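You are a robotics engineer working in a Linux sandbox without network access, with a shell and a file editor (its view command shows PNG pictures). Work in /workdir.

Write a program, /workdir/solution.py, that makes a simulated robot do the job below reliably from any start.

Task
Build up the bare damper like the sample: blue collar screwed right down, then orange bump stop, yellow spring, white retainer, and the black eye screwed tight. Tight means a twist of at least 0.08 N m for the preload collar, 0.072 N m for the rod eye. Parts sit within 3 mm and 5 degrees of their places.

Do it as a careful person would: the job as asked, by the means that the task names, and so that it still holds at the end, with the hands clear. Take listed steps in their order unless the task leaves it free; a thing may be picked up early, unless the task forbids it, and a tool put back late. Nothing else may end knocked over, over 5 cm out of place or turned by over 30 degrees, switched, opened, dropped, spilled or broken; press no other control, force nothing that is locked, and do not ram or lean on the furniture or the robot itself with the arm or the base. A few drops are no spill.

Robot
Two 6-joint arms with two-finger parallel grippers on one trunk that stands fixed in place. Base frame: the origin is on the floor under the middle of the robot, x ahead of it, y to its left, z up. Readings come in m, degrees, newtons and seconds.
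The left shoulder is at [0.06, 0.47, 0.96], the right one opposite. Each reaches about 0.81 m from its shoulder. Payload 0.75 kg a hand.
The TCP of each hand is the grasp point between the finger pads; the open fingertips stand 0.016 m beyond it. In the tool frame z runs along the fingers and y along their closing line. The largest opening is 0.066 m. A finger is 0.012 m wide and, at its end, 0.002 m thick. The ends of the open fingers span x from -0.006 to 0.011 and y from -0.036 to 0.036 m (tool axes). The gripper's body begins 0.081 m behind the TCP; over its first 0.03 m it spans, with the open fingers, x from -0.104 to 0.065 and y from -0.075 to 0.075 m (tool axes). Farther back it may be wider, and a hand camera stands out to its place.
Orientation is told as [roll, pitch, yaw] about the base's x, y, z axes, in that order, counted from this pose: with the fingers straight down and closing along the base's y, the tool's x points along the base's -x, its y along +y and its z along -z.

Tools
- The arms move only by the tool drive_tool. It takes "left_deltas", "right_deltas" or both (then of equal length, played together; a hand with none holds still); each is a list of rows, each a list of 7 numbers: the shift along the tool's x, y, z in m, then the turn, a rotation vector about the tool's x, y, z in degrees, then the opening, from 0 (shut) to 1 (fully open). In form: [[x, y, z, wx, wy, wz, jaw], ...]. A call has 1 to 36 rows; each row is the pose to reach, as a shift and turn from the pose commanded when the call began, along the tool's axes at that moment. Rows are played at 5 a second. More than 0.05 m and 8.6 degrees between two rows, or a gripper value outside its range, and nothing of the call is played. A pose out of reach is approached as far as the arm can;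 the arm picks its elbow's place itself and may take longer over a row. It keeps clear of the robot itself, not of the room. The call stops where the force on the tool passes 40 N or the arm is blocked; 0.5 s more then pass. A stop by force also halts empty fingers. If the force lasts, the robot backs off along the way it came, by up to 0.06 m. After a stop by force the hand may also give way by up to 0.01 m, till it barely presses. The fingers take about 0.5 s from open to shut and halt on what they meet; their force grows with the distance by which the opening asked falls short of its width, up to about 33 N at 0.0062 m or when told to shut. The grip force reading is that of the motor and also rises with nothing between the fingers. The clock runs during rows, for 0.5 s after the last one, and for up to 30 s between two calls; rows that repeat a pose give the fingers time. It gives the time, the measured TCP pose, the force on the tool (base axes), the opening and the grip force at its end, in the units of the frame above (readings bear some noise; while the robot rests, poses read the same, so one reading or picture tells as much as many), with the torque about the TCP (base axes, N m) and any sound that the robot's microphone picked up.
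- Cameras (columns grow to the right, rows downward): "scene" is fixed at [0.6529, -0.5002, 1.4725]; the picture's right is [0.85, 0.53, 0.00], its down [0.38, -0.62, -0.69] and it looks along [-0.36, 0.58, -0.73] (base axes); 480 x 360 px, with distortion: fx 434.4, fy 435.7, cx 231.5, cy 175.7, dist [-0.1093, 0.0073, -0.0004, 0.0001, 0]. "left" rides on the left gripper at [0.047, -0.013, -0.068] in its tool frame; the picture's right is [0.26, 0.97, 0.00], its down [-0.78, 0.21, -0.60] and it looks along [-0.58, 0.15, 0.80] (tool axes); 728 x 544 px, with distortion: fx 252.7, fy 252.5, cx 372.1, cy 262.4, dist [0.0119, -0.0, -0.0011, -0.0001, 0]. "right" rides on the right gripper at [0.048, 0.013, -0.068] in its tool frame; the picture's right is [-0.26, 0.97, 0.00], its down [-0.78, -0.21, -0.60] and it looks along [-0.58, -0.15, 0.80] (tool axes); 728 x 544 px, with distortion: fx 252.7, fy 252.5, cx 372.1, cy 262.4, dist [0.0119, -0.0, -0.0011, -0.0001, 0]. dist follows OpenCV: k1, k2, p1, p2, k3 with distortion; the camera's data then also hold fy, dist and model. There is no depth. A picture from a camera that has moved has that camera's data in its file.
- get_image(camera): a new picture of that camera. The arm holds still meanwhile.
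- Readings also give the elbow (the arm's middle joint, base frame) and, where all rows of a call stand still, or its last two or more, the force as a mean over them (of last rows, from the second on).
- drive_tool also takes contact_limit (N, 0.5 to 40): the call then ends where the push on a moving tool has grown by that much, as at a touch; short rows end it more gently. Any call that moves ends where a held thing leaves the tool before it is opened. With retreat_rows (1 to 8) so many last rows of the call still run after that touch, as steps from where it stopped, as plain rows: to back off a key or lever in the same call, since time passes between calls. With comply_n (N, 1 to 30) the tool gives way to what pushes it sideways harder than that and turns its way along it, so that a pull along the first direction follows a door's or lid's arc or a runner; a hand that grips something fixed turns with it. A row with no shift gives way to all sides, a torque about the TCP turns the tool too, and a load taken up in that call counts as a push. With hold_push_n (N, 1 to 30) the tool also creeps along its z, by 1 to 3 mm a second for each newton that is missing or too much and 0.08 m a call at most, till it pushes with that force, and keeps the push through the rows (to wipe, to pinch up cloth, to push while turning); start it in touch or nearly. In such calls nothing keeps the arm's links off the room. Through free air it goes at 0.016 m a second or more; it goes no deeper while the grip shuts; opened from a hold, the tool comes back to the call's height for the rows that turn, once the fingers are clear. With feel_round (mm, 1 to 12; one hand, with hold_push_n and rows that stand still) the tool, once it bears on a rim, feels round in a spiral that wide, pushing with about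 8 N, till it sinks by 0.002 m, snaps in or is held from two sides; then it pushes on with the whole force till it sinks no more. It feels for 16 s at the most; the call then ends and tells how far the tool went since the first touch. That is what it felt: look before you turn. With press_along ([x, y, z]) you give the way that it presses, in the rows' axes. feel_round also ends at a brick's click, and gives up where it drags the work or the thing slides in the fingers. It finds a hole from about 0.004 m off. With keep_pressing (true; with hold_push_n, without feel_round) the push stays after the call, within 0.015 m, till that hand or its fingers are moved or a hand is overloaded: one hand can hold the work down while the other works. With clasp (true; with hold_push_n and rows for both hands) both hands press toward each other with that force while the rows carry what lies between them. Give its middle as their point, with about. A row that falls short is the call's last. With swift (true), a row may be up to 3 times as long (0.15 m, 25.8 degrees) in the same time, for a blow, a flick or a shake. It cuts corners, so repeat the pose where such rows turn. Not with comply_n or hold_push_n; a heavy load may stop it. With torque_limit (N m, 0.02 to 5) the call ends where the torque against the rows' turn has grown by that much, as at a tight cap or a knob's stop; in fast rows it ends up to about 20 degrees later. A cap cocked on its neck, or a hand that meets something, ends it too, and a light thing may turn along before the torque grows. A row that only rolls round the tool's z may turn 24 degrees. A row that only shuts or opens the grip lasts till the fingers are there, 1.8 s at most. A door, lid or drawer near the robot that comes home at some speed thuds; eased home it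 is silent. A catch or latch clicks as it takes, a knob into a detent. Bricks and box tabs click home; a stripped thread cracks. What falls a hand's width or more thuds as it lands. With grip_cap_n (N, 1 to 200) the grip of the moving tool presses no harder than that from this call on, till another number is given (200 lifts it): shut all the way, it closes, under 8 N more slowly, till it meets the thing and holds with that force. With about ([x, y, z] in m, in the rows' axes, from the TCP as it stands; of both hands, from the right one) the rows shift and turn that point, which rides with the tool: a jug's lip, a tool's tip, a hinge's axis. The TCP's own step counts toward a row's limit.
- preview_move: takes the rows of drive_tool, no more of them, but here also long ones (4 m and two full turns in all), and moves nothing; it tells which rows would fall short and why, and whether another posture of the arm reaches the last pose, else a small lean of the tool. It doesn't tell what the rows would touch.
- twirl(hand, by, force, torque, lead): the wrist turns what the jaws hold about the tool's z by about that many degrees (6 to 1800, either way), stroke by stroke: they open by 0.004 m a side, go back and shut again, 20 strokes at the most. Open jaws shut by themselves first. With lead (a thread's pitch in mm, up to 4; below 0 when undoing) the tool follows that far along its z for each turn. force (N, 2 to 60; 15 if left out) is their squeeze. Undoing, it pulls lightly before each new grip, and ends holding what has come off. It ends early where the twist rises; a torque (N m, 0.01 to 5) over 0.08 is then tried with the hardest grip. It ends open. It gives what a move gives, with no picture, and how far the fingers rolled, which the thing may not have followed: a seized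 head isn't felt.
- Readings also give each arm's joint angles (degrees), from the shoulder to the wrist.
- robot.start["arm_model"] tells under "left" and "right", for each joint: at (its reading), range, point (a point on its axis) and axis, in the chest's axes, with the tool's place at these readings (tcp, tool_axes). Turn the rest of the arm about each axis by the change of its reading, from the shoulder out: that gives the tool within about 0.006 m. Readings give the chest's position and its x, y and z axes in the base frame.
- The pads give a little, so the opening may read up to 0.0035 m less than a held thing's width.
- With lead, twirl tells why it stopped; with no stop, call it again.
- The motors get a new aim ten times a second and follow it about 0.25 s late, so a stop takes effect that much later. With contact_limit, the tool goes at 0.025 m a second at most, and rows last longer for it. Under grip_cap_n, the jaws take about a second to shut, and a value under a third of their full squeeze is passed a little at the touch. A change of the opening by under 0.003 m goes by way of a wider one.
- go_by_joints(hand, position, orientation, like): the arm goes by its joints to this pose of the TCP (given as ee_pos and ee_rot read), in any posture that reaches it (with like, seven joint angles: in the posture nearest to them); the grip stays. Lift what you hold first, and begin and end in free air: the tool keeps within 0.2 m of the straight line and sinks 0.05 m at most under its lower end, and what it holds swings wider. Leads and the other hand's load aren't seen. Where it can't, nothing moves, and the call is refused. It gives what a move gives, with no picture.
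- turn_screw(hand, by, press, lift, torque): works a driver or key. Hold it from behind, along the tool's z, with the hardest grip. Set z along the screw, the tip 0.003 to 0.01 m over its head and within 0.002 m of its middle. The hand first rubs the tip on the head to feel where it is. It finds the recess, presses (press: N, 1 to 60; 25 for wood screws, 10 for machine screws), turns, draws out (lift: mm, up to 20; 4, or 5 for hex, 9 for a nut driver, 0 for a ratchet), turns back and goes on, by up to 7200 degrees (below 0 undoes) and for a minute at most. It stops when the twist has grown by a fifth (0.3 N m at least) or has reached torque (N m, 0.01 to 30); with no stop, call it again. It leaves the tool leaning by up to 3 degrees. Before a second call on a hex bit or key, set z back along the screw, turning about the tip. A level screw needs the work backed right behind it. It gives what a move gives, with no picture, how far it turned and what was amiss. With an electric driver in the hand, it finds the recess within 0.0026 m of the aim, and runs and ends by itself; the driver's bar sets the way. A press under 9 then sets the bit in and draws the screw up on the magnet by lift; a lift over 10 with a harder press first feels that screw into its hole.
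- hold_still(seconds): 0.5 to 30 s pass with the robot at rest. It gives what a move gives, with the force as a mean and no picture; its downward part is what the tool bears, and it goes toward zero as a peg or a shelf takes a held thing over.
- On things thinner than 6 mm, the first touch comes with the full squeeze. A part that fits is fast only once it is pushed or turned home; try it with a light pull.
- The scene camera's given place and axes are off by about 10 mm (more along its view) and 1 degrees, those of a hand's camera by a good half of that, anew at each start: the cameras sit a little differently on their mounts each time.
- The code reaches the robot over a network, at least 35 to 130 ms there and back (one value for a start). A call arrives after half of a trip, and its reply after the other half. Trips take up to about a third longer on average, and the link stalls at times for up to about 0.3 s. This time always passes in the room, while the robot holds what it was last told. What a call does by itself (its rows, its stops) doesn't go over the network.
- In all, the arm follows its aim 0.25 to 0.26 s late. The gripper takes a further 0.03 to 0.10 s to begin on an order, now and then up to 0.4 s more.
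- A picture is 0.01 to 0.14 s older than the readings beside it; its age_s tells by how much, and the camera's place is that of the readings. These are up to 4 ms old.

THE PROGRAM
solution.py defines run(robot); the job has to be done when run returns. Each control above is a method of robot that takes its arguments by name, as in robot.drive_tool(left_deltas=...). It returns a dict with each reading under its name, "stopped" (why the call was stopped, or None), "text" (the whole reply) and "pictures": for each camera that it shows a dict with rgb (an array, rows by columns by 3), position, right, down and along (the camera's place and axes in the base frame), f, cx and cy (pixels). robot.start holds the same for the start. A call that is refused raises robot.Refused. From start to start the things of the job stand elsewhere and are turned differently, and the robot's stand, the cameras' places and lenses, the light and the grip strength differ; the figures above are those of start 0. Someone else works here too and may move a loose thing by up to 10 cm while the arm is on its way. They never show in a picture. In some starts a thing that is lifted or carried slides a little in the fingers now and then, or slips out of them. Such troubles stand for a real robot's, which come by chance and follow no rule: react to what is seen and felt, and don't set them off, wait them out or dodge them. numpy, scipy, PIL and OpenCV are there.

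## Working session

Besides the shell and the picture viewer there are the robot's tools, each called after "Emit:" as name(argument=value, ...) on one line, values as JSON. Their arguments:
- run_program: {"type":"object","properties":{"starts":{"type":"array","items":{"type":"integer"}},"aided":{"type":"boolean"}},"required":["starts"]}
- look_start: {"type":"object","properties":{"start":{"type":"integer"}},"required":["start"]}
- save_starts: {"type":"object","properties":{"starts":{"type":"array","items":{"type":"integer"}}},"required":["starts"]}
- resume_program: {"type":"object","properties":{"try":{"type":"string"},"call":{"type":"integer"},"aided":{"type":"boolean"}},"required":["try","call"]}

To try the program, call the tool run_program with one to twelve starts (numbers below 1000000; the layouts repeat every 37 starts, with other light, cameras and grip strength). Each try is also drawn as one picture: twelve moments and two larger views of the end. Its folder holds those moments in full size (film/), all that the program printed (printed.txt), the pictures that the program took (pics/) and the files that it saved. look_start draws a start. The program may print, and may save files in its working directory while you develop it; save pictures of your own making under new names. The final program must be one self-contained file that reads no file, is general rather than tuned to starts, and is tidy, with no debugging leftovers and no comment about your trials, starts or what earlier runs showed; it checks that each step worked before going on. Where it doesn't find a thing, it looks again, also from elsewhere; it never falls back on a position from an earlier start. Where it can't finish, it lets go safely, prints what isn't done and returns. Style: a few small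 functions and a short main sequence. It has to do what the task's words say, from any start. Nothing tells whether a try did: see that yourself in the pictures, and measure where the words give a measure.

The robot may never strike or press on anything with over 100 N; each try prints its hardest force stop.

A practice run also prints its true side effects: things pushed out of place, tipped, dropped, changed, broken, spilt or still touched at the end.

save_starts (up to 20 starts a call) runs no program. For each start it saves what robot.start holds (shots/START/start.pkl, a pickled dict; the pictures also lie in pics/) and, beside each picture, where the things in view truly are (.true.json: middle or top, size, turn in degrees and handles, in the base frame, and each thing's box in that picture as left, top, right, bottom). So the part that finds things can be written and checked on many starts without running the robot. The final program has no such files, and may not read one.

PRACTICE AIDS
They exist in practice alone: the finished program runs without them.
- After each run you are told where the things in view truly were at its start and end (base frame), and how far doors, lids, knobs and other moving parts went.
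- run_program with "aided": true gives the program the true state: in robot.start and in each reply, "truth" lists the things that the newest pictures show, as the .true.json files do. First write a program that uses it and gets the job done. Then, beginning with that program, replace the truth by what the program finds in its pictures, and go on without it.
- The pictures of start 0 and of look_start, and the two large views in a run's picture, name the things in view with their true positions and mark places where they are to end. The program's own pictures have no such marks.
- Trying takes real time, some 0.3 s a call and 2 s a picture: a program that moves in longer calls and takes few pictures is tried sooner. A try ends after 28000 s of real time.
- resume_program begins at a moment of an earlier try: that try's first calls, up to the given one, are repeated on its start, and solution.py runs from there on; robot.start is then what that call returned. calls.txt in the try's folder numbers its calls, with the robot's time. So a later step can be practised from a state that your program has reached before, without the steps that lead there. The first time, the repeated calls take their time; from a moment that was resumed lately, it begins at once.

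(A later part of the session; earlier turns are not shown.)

Emit:
run_program(starts=[0,1,2,3,5,7], aided=true)

```text
start 0: the program ran to its end; ended at 106 s after 52 calls; force stops 1, the hardest at 52 N; side effects: none; picture: runs/022_start0/film.png
truly, at the start (base frame, m): bump stop middle [0.316, 0.022, 0.756], turned -69.0 degrees; coil spring middle [0.354, 0.153, 0.787], turned -109.0 degrees; spring retainer middle [0.524, -0.143, 0.754], turned -100.0 degrees; preload collar middle [0.384, 0.054, 0.754], turned -77.0 degrees; rod eye middle [0.415, -0.05, 0.765], turned 19.0 degrees; wheel nut middle [0.442, 0.216, 0.78], turned -75.0 degrees; wheel nut middle [0.41, 0.247, 0.78], turned -25.0 degrees; hub carrier middle [0.445, 0.216, 0.766], turned -75.0 degrees; hub carrier middle [0.411, 0.25, 0.766], turned -25.0 degrees; model shock absorber middle [0.482, 0.178, 0.757], turned -45.0 degrees; model shock absorber middle [0.507, 0.153, 0.757], turned -45.0 degrees; shock absorber rod middle [0.5, 0.196, 0.757], slid to -0.0 (shut 0.0, open 0.011); tester switch middle [0.516, 0.247, 0.78], slid to 0.0 (shut 0.0, open 0.01); shock absorber rod middle [0.525, 0.171, 0.757], slid to -0.0 (shut 0.0, open 0.011); tester knob middle [0.541, 0.265, 0.782], turned to 45.0 degrees (shut 0.0, open 135.0); drive shaft middle [0.402, 0.345, 0.753], turned -49.0 degrees
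truly, at the end (base frame, m): bump stop middle [0.316, 0.022, 0.756], turned -69.0 degrees; coil spring middle [0.354, 0.153, 0.787], turned -109.0 degrees; spring retainer middle [0.524, -0.143, 0.754], turned -100.0 degrees; preload collar middle [0.376, 0.044, 0.754], turned -94.0 degrees; rod eye middle [0.415, -0.05, 0.765], turned 19.0 degrees; narrow model wheel middle [0.643, 0.028, 0.771], turned 5.0 degrees; model shock absorber middle [0.507, 0.153, 0.757], turned -45.0 degrees; shock absorber rod middle [0.525, 0.171, 0.757], slid to -0.0 (shut 0.0, open 0.011); model shock absorber middle [0.482, 0.178, 0.757], turned -45.0 degrees; shock absorber rod middle [0.5, 0.196, 0.757], slid to -0.0 (shut 0.0, open 0.011); wheel nut middle [0.442, 0.216, 0.78], turned -75.0 degrees; hub carrier middle [0.445, 0.216, 0.766], turned -75.0 degrees; wide model wheel middle [0.721, -0.042, 0.776], turned -45.0 degrees; tester switch middle [0.516, 0.247, 0.78], slid to 0.0 (shut 0.0, open 0.01); wheel nut middle [0.41, 0.247, 0.78], turned -25.0 degrees; narrow model wheel middle [0.718, 0.103, 0.771], turned 30.0 degrees
truly, parts that move: shock absorber rod slides from 0 (shut) to 11 (open) mm: -0 at the start, -0 to -0 on the way, -0 at the end; tester switch slides from 0 (shut) to 10 (open) mm: 0 at the start, 0 to 0 on the way, 0 at the end; tester knob turns from 0 (shut) to 135 (open) degrees: 45 at the start, 45 to 45 on the way, 45 at the end; servo arm turns from -70 (shut) to 70 (open) degrees: 20 at the start, 20 to 20 on the way, 20 at the end
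[[ 0.474 -0.003  0.785]
 [ 0.615 -0.108  0.788]] {'blue collar': array([0.38 , 0.055, 0.75 ]), 'orange bump stop': array([0.312, 0.023, 0.75 ]), 'yellow spring': array([0.35 , 0.153, 0.75 ]), 'white retainer': array([ 0.52 , -0.142,  0.75 ]), 'black rod eye': array([ 0.411, -0.049,  0.75 ])}
== checkpoint survey call 34
blue collar plan 0.87 right 25 59 [ -7. 103.]
  place [379.   54.7 751.6] 1.0 T[0.384, 0.054, 0.754] y-77 t0 f0.75
  place [379.2  54.7 751.2] 1.0 T[0.384, 0.054, 0.754] y-77 t0 f0.75
  place [379.5  55.2 750.2] 1.0 T[0.384, 0.054, 0.754] y-77 t0 f0.75
  grip [  0.1  -0.    1.1  12.4   4.6 -10.3] 0.033
  in hand [ 0.4  0.7 -0.9  2.7  3.8 -1.3] across 0.5 along -1.2
== checkpoint picked_collar call 48
Traceback (most recent call last):
  File "/workdir/harness.py", line 28, in run
    try: f(robot)
         ~^^^^^^^
  File "solution.py", line 10, in run
    for part in PARTS[1:] if SKIP else PARTS: b.install(part)
                                              ~~~~~~~~~^^^^^^
  File "/workdir/src/80_job.py", line 129, in install
    self.finish(held)
    ~~~~~~~~~~~^^^^^^
  File "/workdir/src/80_job.py", line 133, in finish
    self.mount(held)
    ~~~~~~~~~~^^^^^^
  File "/workdir/src/80_job.py", line 121, in mount
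    held.slip_over(top, self.calibration)
    ~~~~~~~~~~~~~~^^^^^^^^^^^^^^^^^^^^^^^
  File "/workdir/src/70_hold.py", line 75, in slip_over
    self.lower(top + 0.011, free=count == 0)
    ~~~~~~~~~~^^^^^^^^^^^^^^^^^^^^^^^^^^^^^^
  File "/workdir/src/70_hold.py", line 52, in lower
    self.feel()
    ~~~~~~~~~^^
  File "/workdir/src/70_hold.py", line 32, in feel
    raise Lost(f"the {self.part.name} is not in the fingers")
lib.Lost: the blue collar is not in the fingers

start 1: the program ran to its end; ended at 596 s after 288 calls; force stops 0; side effects: none; picture: runs/022_start1/film.png
truly, at the start (base frame, m): bump stop middle [0.299, 0.013, 0.756], turned 84.0 degrees; coil spring middle [0.482, 0.155, 0.787], turned -29.0 degrees; spring retainer middle [0.356, -0.058, 0.754], turned 76.0 degrees; preload collar middle [0.392, 0.037, 0.754], turned 19.0 degrees; rod eye middle [0.41, -0.118, 0.765], turned -153.0 degrees; wheel nut middle [0.565, 0.14, 0.78], turned -120.0 degrees; hub carrier middle [0.568, 0.138, 0.766], turned -120.0 degrees; model shock absorber middle [0.567, 0.085, 0.757], turned -90.0 degrees; model shock absorber middle [0.567, 0.05, 0.757], turned -90.0 degrees; hub carrier middle [0.568, 0.186, 0.766], turned -70.0 degrees; shock absorber rod middle [0.592, 0.085, 0.757], slid to -0.0 (shut 0.0, open 0.011); shock absorber rod middle [0.592, 0.05, 0.757], slid to -0.0 (shut 0.0, open 0.011); tester switch middle [0.64, 0.11, 0.78], slid to 0.0 (shut 0.0, open 0.01); tester knob middle [0.67, 0.105, 0.782], turned to 45.0 degrees (shut 0.0, open 135.0); narrow model wheel middle [0.575, -0.135, 0.771], turned -40.0 degrees; drive shaft middle [0.628, 0.26, 0.753], turned -94.0 degrees
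truly, at the end (base frame, m): bump stop middle [0.435, -0.04, 0.844], turned -1.0 degrees; coil spring middle [0.435, -0.039, 0.833], turned -43.0 degrees; spring retainer middle [0.435, -0.04, 0.869], turned 84.0 degrees; preload collar middle [0.435, -0.04, 0.791], turned 41.0 degrees; rod eye middle [0.435, -0.04, 0.889], turned 178.0 degrees; narrow model wheel middle [0.575, -0.135, 0.771], turned -40.0 degrees; model shock absorber middle [0.567, 0.05, 0.757], turned -90.0 degrees; shock absorber rod middle [0.592, 0.05, 0.757], slid to -0.0 (shut 0.0, open 0.011); model shock absorber middle [0.567, 0.085, 0.757], turned -90.0 degrees; shock absorber rod middle [0.592, 0.085, 0.757], slid to -0.0 (shut 0.0, open 0.011); wheel nut middle [0.565, 0.14, 0.78], turned -120.0 degrees; hub carrier middle [0.568, 0.138, 0.766], turned -120.0 degrees; wide model wheel middle [0.58, -0.24, 0.776], turned -90.0 degrees; tester switch middle [0.64, 0.11, 0.78], slid to 0.0 (shut 0.0, open 0.01); narrow model wheel middle [0.68, -0.135, 0.771], turned -15.0 degrees; tester knob middle [0.67, 0.105, 0.782], turned to 45.0 degrees (shut 0.0, open 135.0)
truly, parts that move: shock absorber rod slides from 0 (shut) to 11 (open) mm: -0 at the start, -0 to -0 on the way, -0 at the end; tester switch slides from 0 (shut) to 10 (open) mm: 0 at the start, 0 to 0 on the way, 0 at the end; tester knob turns from 0 (shut) to 135 (open) degrees: 45 at the start, 45 to 45 on the way, 45 at the end; servo arm turns from -70 (shut) to 70 (open) degrees: 20 at the start, 20 to 20 on the way, 20 at the end; top desk cabinet drawer slides from 0 (shut) to 315 (open) mm: 0 at the start, 0 to 0 on the way, 0 at the end
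.6 -55.8 751.8] 0.74 T[0.356, -0.058, 0.754] y76 t0 f0.75
  place [357.2 -55.  749.9] 0.69 T[0.356, -0.058, 0.754] y76 t0 f0.75
  place [356.9 -55.2 750.2] 0.4 T[0.356, -0.058, 0.754] y76 t0 f0.75
  grip [ 0.8 -0.5  0.2  1.3 -6.8  0.8] 0.0311
  in hand [ 0.4  0.5 -0.1 -7.8  0.7  3.6] across 0.5 along -0.3
== checkpoint picked_retainer call 195
  in hand [ 0.2  0.1 -0.1 -0.6 10.1  0.3] across 0.2 along -0.2
  sight [0.4 0.3 0.4]
  peck [0. 0.] [  0.1  -0.1 137.6] [ -0.3  -0.1 133.2] [-5.4, -4.8, 2.9]
  peck [0. 0.] [  0.1  -0.1 137.6] [ -0.4  -0.1 128.3] [-1.1, 0.2, 2.9]
  down [  0.5   0.9 118.3] [1.3, 1.4, 9.4] T[0.435, -0.04, 0.873] y71 t7 f0.866
== checkpoint down_retainer call 206
  done T[0.435, -0.04, 0.874] y71 t6 f0.867
== checkpoint done_retainer call 211
black rod eye plan 0.17 right 25 30 [-26. 124.]
  place [ 412.4 -115.1  749.6] 0.73 T[0.41, -0.118, 0.765] y-153 t0 f0.75
  place [ 412.5 -115.1  749.4] 0.49 T[0.41, -0.118, 0.765] y-153 t0 f0.75
  place [ 412.  -115.2  750.4] 0.5 T[0.41, -0.118, 0.765] y-153 t0 f0.75
  grip [ 1.6 -0.4 -0.2 -1.  -7.2 -3.8] 0.0131
  in hand [ 0.5 -0.2  0.7 -0.6 -1.7  0.3] across 0.8 along 0.4
== checkpoint picked_eye call 229
  in hand [-0.1 -0.   1.   0.4 -4.5 -0.2] across 0.4 along 0.9
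  sight [0.3 0.3 0.6]
  peck [0. 0.] [  0.9   0.3 138.1] [  0.7  -0.3 130.1] [-5.5, -3.5, 0.6]
  down [  0.4   0.3 128. ] [6.9, 8.4, 1.6] T[0.435, -0.04, 0.893] y-134 t0 f0.878
== checkpoint down_eye call 238
  stroke 0 [  1.8  -0.2 127.8] -26 0.0136  T[0.435, -0.04, 0.893] y78 t0 f0.877
  stroke 1 [  1.7  -0.3 128.3] -26 0.013  T[0.435, -0.04, 0.892] y-72 t0 f0.877
  stroke 2 [  0.3   0.4 127.3] -26 0.0135  T[0.435, -0.04, 0.892] y136 t0 f0.877
  stroke 3 [  0.5   0.3 127.9] -26 0.0131  T[0.435, -0.04, 0.891] y-19 t0 f0.876
  stroke 4 [  0.5   0.6 128.5] -26 0.0127  T[0.435, -0.04, 0.891] y-168 t0 f0.876
  stroke 5 [  0.7   0.3 125. ] -26 0.0136  T[0.435, -0.04, 0.89] y42 t0 f0.875
  stroke 6 [  0.4   0.3 126. ] -26 0.013  T[0.435, -0.04, 0.89] y-113 t0 f0.875
  stroke 7 [  0.5   0.5 123.7] -26 0.0133  T[0.435, -0.04, 0.89] y98 t0 f0.874
  stroke 8 [  0.3   0.4 125.5] -26 0.0133  T[0.435, -0.04, 0.889] y-55 t0 f0.874
  stroke 9 [  0.6   0.5 127. ] 6 0.0126 stopped in row 19 (right hand): the torq T[0.435, -0.04, 0.889] y-174 t0 f0.874
  stroke 10 [  0.4   2.2 124.6] 89 0.0128 stopped in row 7 (right hand): the torqu T[0.435, -0.04, 0.889] y178 t0 f0.874
  done T[0.435, -0.04, 0.889] y178 t0 f0.874
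== checkpoint done_eye call 288

start 2: the program ran to its end; ended at 809 s after 395 calls; force stops 3, the hardest at 48 N; side effects: dp eye is still touched; picture: runs/022_start2/film.png
truly, at the start (base frame, m): bump stop middle [0.36, 0.106, 0.756], turned -29.0 degrees; coil spring middle [0.457, 0.112, 0.787], turned -39.0 degrees; spring retainer middle [0.442, -0.115, 0.754], turned -22.0 degrees; preload collar middle [0.409, 0.051, 0.754], turned -171.0 degrees; rod eye middle [0.509, -0.087, 0.765], turned -126.0 degrees; hub carrier middle [0.617, 0.189, 0.766], turned -120.0 degrees; hub carrier middle [0.618, 0.236, 0.766], turned -70.0 degrees; model shock absorber middle [0.617, 0.135, 0.757], turned -90.0 degrees; model shock absorber middle [0.617, 0.1, 0.757], turned -90.0 degrees; shock absorber rod middle [0.642, 0.135, 0.757], slid to -0.0 (shut 0.0, open 0.011); shock absorber rod middle [0.642, 0.1, 0.757], slid to -0.0 (shut 0.0, open 0.011); tester switch middle [0.69, 0.16, 0.78], slid to 0.0 (shut 0.0, open 0.01); drive shaft middle [0.678, 0.31, 0.753], turned -94.0 degrees; tester knob middle [0.72, 0.155, 0.782], turned to 45.0 degrees (shut 0.0, open 135.0)
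truly, at the end (base frame, m): bump stop middle [0.485, 0.01, 0.844], turned -26.0 degrees; coil spring middle [0.484, 0.011, 0.833], turned -46.0 degrees; spring retainer middle [0.485, 0.01, 0.869], turned 14.0 degrees; preload collar middle [0.485, 0.01, 0.791], turned -137.0 degrees; rod eye middle [0.485, 0.01, 0.889], turned -106.0 degrees; narrow model wheel middle [0.625, -0.085, 0.771], turned -40.0 degrees; model shock absorber middle [0.617, 0.1, 0.757], turned -90.0 degrees; shock absorber rod middle [0.642, 0.1, 0.757], slid to -0.0 (shut 0.0, open 0.011); model shock absorber middle [0.617, 0.135, 0.757], turned -90.0 degrees; shock absorber rod middle [0.642, 0.135, 0.757], slid to -0.0 (shut 0.0, open 0.011); wheel nut middle [0.615, 0.19, 0.78], turned -120.0 degrees; hub carrier middle [0.617, 0.189, 0.766], turned -120.0 degrees; wide model wheel middle [0.63, -0.19, 0.776], turned -90.0 degrees; tester switch middle [0.69, 0.16, 0.78], slid to 0.0 (shut 0.0, open 0.01); wheel nut middle [0.615, 0.235, 0.78], turned -70.0 degrees; narrow model wheel middle [0.73, -0.085, 0.771], turned -15.0 degrees
truly, parts that move: shock absorber rod slides from 0 (shut) to 11 (open) mm: -0 at the start, -0 to -0 on the way, -0 at the end; tester switch slides from 0 (shut) to 10 (open) mm: 0 at the start, 0 to 0 on the way, 0 at the end; tester knob turns from 0 (shut) to 135 (open) degrees: 45 at the start, 45 to 45 on the way, 45 at the end; servo arm turns from -70 (shut) to 70 (open) degrees: 20 at the start, 20 to 20 on the way, 20 at the end; top desk cabinet drawer slides from 0 (shut) to 315 (open) mm: 0 at the start, 0 to 0 on the way, 0 at the end
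2.5   1.4 126.9] -12 0.0132  T[0.485, 0.01, 0.892] y-157 t0 f0.876
  stroke 4 [ -1.9   1.2 130.3] -11 0.0139  T[0.485, 0.01, 0.891] y79 t0 f0.876
  stroke 5 [ -2.7   1.1 131.4] -12 0.0128  T[0.485, 0.01, 0.891] y-34 t0 f0.876
  stroke 6 [ -2.7   1.4 125.1] -12 0.013  T[0.485, 0.01, 0.891] y-147 t0 f0.875
  stroke 7 [ -2.    1.3 127.3] -12 0.0137  T[0.485, 0.01, 0.89] y79 t0 f0.875
  stroke 8 [ -1.5   1.1 124.5] -12 0.0132  T[0.485, 0.01, 0.89] y-54 t0 f0.875
  stroke 9 [ -3.    1.5 126.1] -12 0.0128  T[0.485, 0.01, 0.889] y169 t0 f0.874
  stroke 10 [ -1.6   1.2 124.9] -12 0.0131  T[0.485, 0.01, 0.889] y29 t0 f0.874
  stroke 11 [ -0.6  -0.5 128.3] 58 0.0138 stopped in row 10 (right hand): the forc T[0.485, 0.01, 0.889] y-32 t0 f0.874
  stroke 12 [ -0.7   0.3 125.9] 67 0.0135 stopped in row 8 (right hand): the force T[0.485, 0.01, 0.889] y-69 t0 f0.874
  stroke 13 [ -6.3   2.2 125.1] -12 0.0131  T[0.485, 0.01, 0.889] y-85 t0 f0.874
  stroke 14 [ -6.    2.1 124.3] -12 0.013  T[0.485, 0.01, 0.889] y-87 t0 f0.874
  stroke 15 [ -6.    2.  124.7] -12 0.0132  T[0.485, 0.01, 0.889] y-89 t0 f0.874
  stroke 16 [ -5.5   1.9 122.5] -13 0.0133  T[0.485, 0.01, 0.889] y-91 t0 f0.874
  stroke 17 [ -6.6   2.  124.5] -12 0.0128  T[0.485, 0.01, 0.889] y-92 t0 f0.874
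  stroke 18 [ -6.7   2.3 124.7] -12 0.0131  T[0.485, 0.01, 0.889] y-94 t0 f0.874
  stroke 19 [ -9.8  10.4 118.3] -6 0.0002 stopped in row 18 (right hand): the held T[0.485, 0.01, 0.889] y-94 t0 f0.874
  stroke 20 [ -8.8  -6.9 128.2] 36 0.0058 stopped in row 13 (right hand): the forc T[0.485, 0.01, 0.889] y-93 t0 f0.874
  stroke 21 [ -1.4  -0.4 123.6] 26 0.0136 stopped in row 14 (right hand): the torq T[0.485, 0.01, 0.889] y-102 t0 f0.874
  stroke 22 [ -7.1   2.5 125.6] -12 0.0129  T[0.485, 0.01, 0.889] y-104 t0 f0.874
  stroke 23 [ -7.3   2.4 125.7] -12 0.0129  T[0.485, 0.01, 0.889] y-106 t0 f0.874
Traceback (most recent call last):
  File "/workdir/harness.py", line 28, in run
    try: f(robot)
         ~^^^^^^^
  File "solution.py", line 10, in run
    for part in PARTS[1:] if SKIP else PARTS: b.install(part)
                                              ~~~~~~~~~^^^^^^
  File "/workdir/src/80_job.py", line 129, in install
    self.finish(held)
    ~~~~~~~~~~~^^^^^^
  File "/workdir/src/80_job.py", line 137, in finish
    held.screw()
    ~~~~~~~~~~^^
  File "/workdir/src/70_hold.py", line 107, in screw
    raise Failed(f"the {self.part.name} does not get tight")
lib.Failed: the black rod eye does not get tight

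start 3: the program ran to its end; ended at 378 s after 191 calls; force stops 0; side effects: none; picture: runs/022_start3/film.png
truly, at the start (base frame, m): bump stop middle [0.378, 0.04, 0.756], turned -16.0 degrees; coil spring middle [0.403, 0.129, 0.787], turned -38.0 degrees; spring retainer middle [0.378, -0.29, 0.754], turned 36.0 degrees; preload collar middle [0.484, -0.005, 0.754], turned -33.0 degrees; rod eye middle [0.355, -0.081, 0.765], turned 14.0 degrees; narrow model wheel middle [0.575, -0.185, 0.771], turned -40.0 degrees; wide model wheel middle [0.58, -0.29, 0.776], turned -90.0 degrees; hub carrier middle [0.567, 0.089, 0.766], turned -120.0 degrees; hub carrier middle [0.568, 0.136, 0.766], turned -70.0 degrees; model shock absorber middle [0.567, 0.035, 0.757], turned -90.0 degrees; model shock absorber middle [0.567, 0.0, 0.757], turned -90.0 degrees; shock absorber rod middle [0.592, 0.035, 0.757], slid to -0.0 (shut 0.0, open 0.011); shock absorber rod middle [0.592, 0.0, 0.757], slid to -0.0 (shut 0.0, open 0.011); tester switch middle [0.64, 0.06, 0.78], slid to 0.0 (shut 0.0, open 0.01); cooling head middle [0.41, -0.505, 0.764], turned -90.0 degrees; narrow model wheel middle [0.68, -0.185, 0.771], turned -15.0 degrees
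truly, at the end (base frame, m): bump stop middle [0.435, -0.09, 0.844], turned -31.0 degrees; coil spring middle [0.435, -0.088, 0.833], turned -52.0 degrees; spring retainer middle [0.378, -0.29, 0.754], turned 36.0 degrees; preload collar middle [0.435, -0.09, 0.792], turned 26.0 degrees; rod eye middle [0.355, -0.081, 0.765], turned 14.0 degrees; narrow model wheel middle [0.575, -0.185, 0.771], turned -40.0 degrees; model shock absorber middle [0.567, 0.0, 0.757], turned -90.0 degrees; shock absorber rod middle [0.592, 0.0, 0.757], slid to -0.0 (shut 0.0, open 0.011); model shock absorber middle [0.567, 0.035, 0.757], turned -90.0 degrees; shock absorber rod middle [0.592, 0.035, 0.757], slid to -0.0 (shut 0.0, open 0.011); wheel nut middle [0.565, 0.09, 0.78], turned -120.0 degrees; hub carrier middle [0.567, 0.089, 0.766], turned -120.0 degrees; wide model wheel middle [0.58, -0.29, 0.776], turned -90.0 degrees; tester switch middle [0.64, 0.06, 0.78], slid to 0.0 (shut 0.0, open 0.01); wheel nut middle [0.565, 0.135, 0.78], turned -70.0 degrees; narrow model wheel middle [0.68, -0.185, 0.771], turned -15.0 degrees
truly, parts that move: shock absorber rod slides from 0 (shut) to 11 (open) mm: -0 at the start, -0 to -0 on the way, -0 at the end; tester switch slides from 0 (shut) to 10 (open) mm: 0 at the start, 0 to 0 on the way, 0 at the end; tester knob turns from 0 (shut) to 135 (open) degrees: 45 at the start, 45 to 45 on the way, 45 at the end; servo arm turns from -70 (shut) to 70 (open) degrees: 20 at the start, 20 to 20 on the way, 20 at the end
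nd [-0.6  0.4 -0.2  0.4 20.4 -0.2] across 0.7 along 0.1
  sight [-0.   0.3  0.3]
  peck [0. 0.] [  0.6  -0.2 136.9] [  1.   -0.1 133.9] [-1.0, -2.2, 6.9]
  peck [0. 0.] [  0.6  -0.2 136.9] [  1.1  -0.2 133.9] [-2.4, -4.1, 7.3]
  peck [0. 0.] [  0.6  -0.2 136.9] [  1.3  -0.2 133.8] [-7.2, -9.0, 8.2]
  peck [-0.001  0.   ] [  0.3   0.1 140.3] [ -1.3  -0.2 129.6] [-3.6, -4.9, 1.0]
  down [-0.5 -0.9 88.9] [-1.8, 0.4, 6.1] T[0.435, -0.09, 0.845] y-31 t0 f0.839
== checkpoint down_stop call 153
  done T[0.435, -0.09, 0.844] y-31 t0 f0.838
== checkpoint done_stop call 158
yellow spring plan 0.83 right 35 60 [-30. 120.]
  place [407.  123.8 747.9] 0.85 T[0.403, 0.129, 0.787] y-38 t0 f0.75
  place [407.  123.8 747.9] 0.84 T[0.403, 0.129, 0.787] y-38 t0 f0.75
  place [407.  123.8 747.9] 0.95 T[0.403, 0.129, 0.787] y-38 t0 f0.75
  grip [ 0.  -1.5 -0.6 -2.6 -5.3  5.7] 0.029
  in hand [-4.5 -0.  -3.1 -2.7 16.5  1.9] across 4.6 along -3.0
== checkpoint picked_spring call 174
  in hand [-0.2 -0.2  1.  -5.6  1.   4.1] across 0.2 along 1.1
  sight [ 0.1 -0.4  0.3]
  peck [0. 0.] [  0.9  -0.2 101.8] [ 1.  -0.1 98.2] [-2.0, -3.3, 2.4]
  peck [0. 0.] [  0.9  -0.2 101.8] [ 0.2 -0.2 94.1] [-4.6, -6.5, 0.5]
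  down [-0.2  2.4 48.2] [0.2, -0.2, 6.1] T[0.434, -0.089, 0.833] y-52 t1 f0.796
== checkpoint down_spring call 186
  done T[0.435, -0.088, 0.833] y-52 t0 f0.796
== checkpoint done_spring call 191
Traceback (most recent call last):
  File "/workdir/harness.py", line 28, in run
    try: f(robot)
         ~^^^^^^^
  File "solution.py", line 10, in run
    for part in PARTS[1:] if SKIP else PARTS: b.install(part)
                                              ~~~~~~~~~^^^^^^
  File "/workdir/src/80_job.py", line 127, in install
    held = self.pick(part)
  File "/workdir/src/80_job.py", line 90, in pick
    cost, arm, lean, yaw, yaws = self.plan(part)
                                 ~~~~~~~~~^^^^^^
  File "/workdir/src/80_job.py", line 77, in plan
    extra, yaw = best_pick(arm, part, self.places[part], lean, self.posts(part))
                 ~~~~~~~~~^^^^^^^^^^^^^^^^^^^^^^^^^^^^^^^^^^^^^^^^^^^^^^^^^^^^^^
  File "/workdir/src/60_plan.py", line 54, in best_pick
    yaw, cost = arm.heading(place) + deg(swing), abs(swing) / 90
                ~~~~~~~~~~~^^^^^^^
  File "/workdir/src/20_arm.py", line 65, in heading
    return np.arctan2(*(place - self.points[1])[1::-1])
                        ~~~~~~^~~~~~~~~~~~~~~~
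TypeError: unsupported operand type(s) for -: 'NoneType' and 'float'

start 5: the program ran to its end; ended at 650 s after 307 calls; force stops 0; side effects: none; picture: runs/022_start5/film.png
truly, at the start (base frame, m): bump stop middle [0.348, 0.093, 0.756], turned 144.0 degrees; coil spring middle [0.436, 0.145, 0.787], turned 154.0 degrees; spring retainer middle [0.383, 0.017, 0.754], turned 24.0 degrees; preload collar middle [0.467, 0.065, 0.754], turned -137.0 degrees; rod eye middle [0.289, -0.031, 0.765], turned -175.0 degrees; narrow model wheel middle [0.575, -0.185, 0.771], turned -40.0 degrees; model shock absorber middle [0.567, 0.0, 0.757], turned -90.0 degrees; model shock absorber middle [0.567, 0.035, 0.757], turned -90.0 degrees; shock absorber rod middle [0.592, 0.0, 0.757], slid to -0.0 (shut 0.0, open 0.011); wide model wheel middle [0.58, -0.29, 0.776], turned -90.0 degrees; shock absorber rod middle [0.592, 0.035, 0.757], slid to -0.0 (shut 0.0, open 0.011); hub carrier middle [0.567, 0.089, 0.766], turned -120.0 degrees; hub carrier middle [0.568, 0.136, 0.766], turned -70.0 degrees; tester switch middle [0.64, 0.06, 0.78], slid to 0.0 (shut 0.0, open 0.01); narrow model wheel middle [0.68, -0.185, 0.771], turned -15.0 degrees; tester knob middle [0.67, 0.055, 0.782], turned to 45.0 degrees (shut 0.0, open 135.0)
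truly, at the end (base frame, m): bump stop middle [0.435, -0.09, 0.844], turned 128.0 degrees; coil spring middle [0.435, -0.09, 0.833], turned 147.0 degrees; spring retainer middle [0.435, -0.09, 0.869], turned 15.0 degrees; preload collar middle [0.435, -0.09, 0.791], turned -129.0 degrees; rod eye middle [0.435, -0.09, 0.889], turned 28.0 degrees; narrow model wheel middle [0.575, -0.185, 0.771], turned -40.0 degrees; model shock absorber middle [0.567, 0.0, 0.757], turned -90.0 degrees; shock absorber rod middle [0.592, 0.0, 0.757], slid to -0.0 (shut 0.0, open 0.011); model shock absorber middle [0.567, 0.035, 0.757], turned -90.0 degrees; shock absorber rod middle [0.592, 0.035, 0.757], slid to -0.0 (shut 0.0, open 0.011); wheel nut middle [0.565, 0.09, 0.78], turned -120.0 degrees; hub carrier middle [0.567, 0.089, 0.766], turned -120.0 degrees; wide model wheel middle [0.58, -0.29, 0.776], turned -90.0 degrees; tester switch middle [0.64, 0.06, 0.78], slid to 0.0 (shut 0.0, open 0.01); wheel nut middle [0.565, 0.135, 0.78], turned -70.0 degrees; narrow model wheel middle [0.68, -0.185, 0.771], turned -15.0 degrees
truly, parts that move: shock absorber rod slides from 0 (shut) to 11 (open) mm: -0 at the start, -0 to -0 on the way, -0 at the end; tester switch slides from 0 (shut) to 10 (open) mm: 0 at the start, 0 to 0 on the way, 0 at the end; tester knob turns from 0 (shut) to 135 (open) degrees: 45 at the start, 45 to 45 on the way, 45 at the end; servo arm turns from -70 (shut) to 70 (open) degrees: 20 at the start, 20 to 20 on the way, 20 at the end; top desk cabinet drawer slides from 0 (shut) to 315 (open) mm: 0 at the start, 0 to 0 on the way, 0 at the end; second desk cabinet drawer slides from 0 (shut) to 315 (open) mm: 0 at the start, 0 to 0 on the way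, 0 at the end
e_spring call 189
white retainer plan 0.01 right 25 57 [-29. 121.]
  place [380.4  17.7 750.1] 1.0 T[0.383, 0.017, 0.754] y24 t0 f0.75
  place [380.3  17.6 750.2] 0.91 T[0.383, 0.017, 0.754] y24 t0 f0.75
  place [380.4  17.8 749.9] 0.63 T[0.383, 0.017, 0.754] y24 t0 f0.75
  grip [-1.5  1.7  0.9  2.5 -7.5  2.4] 0.0307
  in hand [-0.2 -0.3 -0.2 10.8  4.1 -4.9] across 0.4 along -0.0
== checkpoint picked_retainer call 208
  in hand [ 0.2  0.1 -0.9  5.1 13.7 -2.4] across 0.2 along -0.9
  sight [-0.   0.5  0.2]
  peck [0. 0.] [  0.2   0.  138.4] [ -1.1   0.6 129.1] [-5.3, -5.9, 1.0]
  down [ -0.7   0.3 117.6] [-0.5, 0.0, 9.6] T[0.435, -0.09, 0.872] y14 t0 f0.868
== checkpoint down_retainer call 221
  done T[0.435, -0.09, 0.872] y14 t0 f0.868
== checkpoint done_retainer call 226
black rod eye plan 1.0 right 25 153 [-29. 121.]
  place [287.  -31.5 749.3] 0.89 T[0.289, -0.031, 0.765] y-175 t0 f0.75
  place [286.8 -31.4 749.1] 0.87 T[0.289, -0.031, 0.765] y-175 t0 f0.75
  place [286.8 -31.4 749.1] 0.82 T[0.289, -0.031, 0.765] y-175 t0 f0.75
  grip [ 0.2 -0.3 -0.6  7.2 -4.8 -1.1] 0.0132
  in hand [-1.   0.7  0.4  0.6  9.3 -0.3] across 1.1 along 0.6
== checkpoint picked_eye call 242
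  in hand [-1.  -0.9 -0.6 -0.8 -8.8  0.4] across 1.5 along -0.1
  sight [0.  0.3 0. ]
  peck [0. 0.] [  0.3   0.6 137.9] [ -0.2   0.9 130.5] [-5.2, -5.1, 0.8]
  down [ -1.1   0.2 127.9] [4.5, 3.7, 6.0] T[0.435, -0.09, 0.893] y83 t0 f0.878
== checkpoint down_eye call 255
  stroke 0 [  2.1  -1.6 127.6] -30 0.0132  T[0.435, -0.09, 0.892] y-70 t0 f0.877
  stroke 1 [ -2.6   1.2 126. ] -29 0.013  T[0.435, -0.09, 0.892] y147 t0 f0.877
  stroke 2 [ -1.8   1.  126.6] -29 0.0133  T[0.435, -0.09, 0.892] y0 t0 f0.877
  stroke 3 [ -2.6   1.2 125.6] -29 0.0134  T[0.435, -0.09, 0.891] y-154 t0 f0.876
  stroke 4 [ -3.4   1.6 126.7] -29 0.0131  T[0.435, -0.09, 0.891] y58 t0 f0.876
  stroke 5 [ -3.6   1.9 124.5] -29 0.0133  T[0.435, -0.09, 0.89] y-92 t0 f0.875
  stroke 6 [ -1.5   0.5 124.5] -30 0.0132  T[0.435, -0.09, 0.89] y112 t0 f0.875
  stroke 7 [ -1.7   0.7 124.6] -29 0.013  T[0.435, -0.09, 0.89] y-34 t0 f0.874
  stroke 8 [ -2.4   1.3 125.3] -30 0.0135  T[0.435, -0.09, 0.889] y175 t0 f0.874
  stroke 9 [ -2.1   1.  125.2] -22 0.0132 stopped in row 22 (right hand): the torq T[0.435, -0.09, 0.889] y29 t0 f0.874
  stroke 10 [ -0.7  -0.8 125.4] 118 0.0129 stopped in row 3 (right hand): the torqu T[0.435, -0.09, 0.889] y28 t0 f0.874
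  done T[0.435, -0.09, 0.889] y28 t0 f0.874
== checkpoint done_eye call 307

start 7: the program ran to its end; ended at 82 s after 41 calls; force stops 0; side effects: none; picture: runs/022_start7/film.png
truly, at the start (base frame, m): bump stop middle [0.324, 0.1, 0.756], turned 142.0 degrees; coil spring middle [0.497, 0.148, 0.787], turned 178.0 degrees; spring retainer middle [0.461, -0.078, 0.754], turned -38.0 degrees; preload collar middle [0.51, 0.097, 0.754], turned -178.0 degrees; rod eye middle [0.349, -0.107, 0.765], turned 16.0 degrees; narrow model wheel middle [0.575, -0.085, 0.771], turned -40.0 degrees; wide model wheel middle [0.58, -0.19, 0.776], turned -90.0 degrees; model shock absorber middle [0.567, 0.1, 0.757], turned -90.0 degrees; model shock absorber middle [0.567, 0.135, 0.757], turned -90.0 degrees
truly, at the end (base frame, m): bump stop middle [0.324, 0.1, 0.756], turned 142.0 degrees; coil spring middle [0.497, 0.148, 0.787], turned 178.0 degrees; spring retainer middle [0.461, -0.078, 0.754], turned -38.0 degrees; preload collar middle [0.432, 0.13, 0.754], turned -173.0 degrees; rod eye middle [0.349, -0.107, 0.765], turned 16.0 degrees; model shock absorber middle [0.567, 0.1, 0.757], turned -90.0 degrees; model shock absorber middle [0.567, 0.135, 0.757], turned -90.0 degrees; shock absorber rod middle [0.592, 0.1, 0.757], slid to -0.0 (shut 0.0, open 0.011); shock absorber rod middle [0.592, 0.135, 0.757], slid to -0.0 (shut 0.0, open 0.011); hub carrier middle [0.567, 0.189, 0.766], turned -120.0 degrees; tester switch middle [0.64, 0.16, 0.78], slid to 0.0 (shut 0.0, open 0.01); tester knob middle [0.67, 0.155, 0.782], turned to 45.0 degrees (shut 0.0, open 135.0); servo tester middle [0.681, 0.155, 0.763], turned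 -90.0 degrees; narrow model wheel middle [0.575, -0.085, 0.771], turned -40.0 degrees; servo plug middle [0.72, 0.135, 0.779], turned -90.0 degrees; steering servo middle [0.72, 0.04, 0.769], turned -90.0 degrees
truly, parts that move: shock absorber rod slides from 0 (shut) to 11 (open) mm: -0 at the start, -0 to -0 on the way, -0 at the end; tester switch slides from 0 (shut) to 10 (open) mm: 0 at the start, 0 to 0 on the way, 0 at the end; tester knob turns from 0 (shut) to 135 (open) degrees: 45 at the start, 45 to 45 on the way, 45 at the end; servo arm turns from -70 (shut) to 70 (open) degrees: 20 at the start, 20 to 20 on the way, 20 at the end
[[ 0.436  0.007 -0.006]
 [ 0.46  -0.168 -0.006]] {'blue collar': array([0.509, 0.093, 0.75 ]), 'orange bump stop': array([0.325, 0.097, 0.75 ]), 'yellow spring': array([0.498, 0.144, 0.75 ]), 'white retainer': array([ 0.46 , -0.082,  0.75 ]), 'black rod eye': array([ 0.349, -0.11 ,  0.75 ])}
== checkpoint survey call 34
blue collar plan 3.56 left 35 -70 [-126.   24.]
  place [511.4  96.1 751.9] 0.62 T[0.51, 0.097, 0.754] y-178 t0 f0.75
  place [502.  99. 752.] 0 T[0.432, 0.13, 0.754] y-173 t0 f0.75
Traceback (most recent call last):
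  File "/workdir/harness.py", line 28, in run
    try: f(robot)
         ~^^^^^^^
  File "solution.py", line 10, in run
    for part in PARTS[1:] if SKIP else PARTS: b.install(part)
                                              ~~~~~~~~~^^^^^^
  File "/workdir/src/80_job.py", line 127, in install
    held = self.pick(part)
  File "/workdir/src/80_job.py", line 101, in pick
    raise Lost(f"the {part.name} is not where it was")
lib.Lost: the blue collar is not where it was
```

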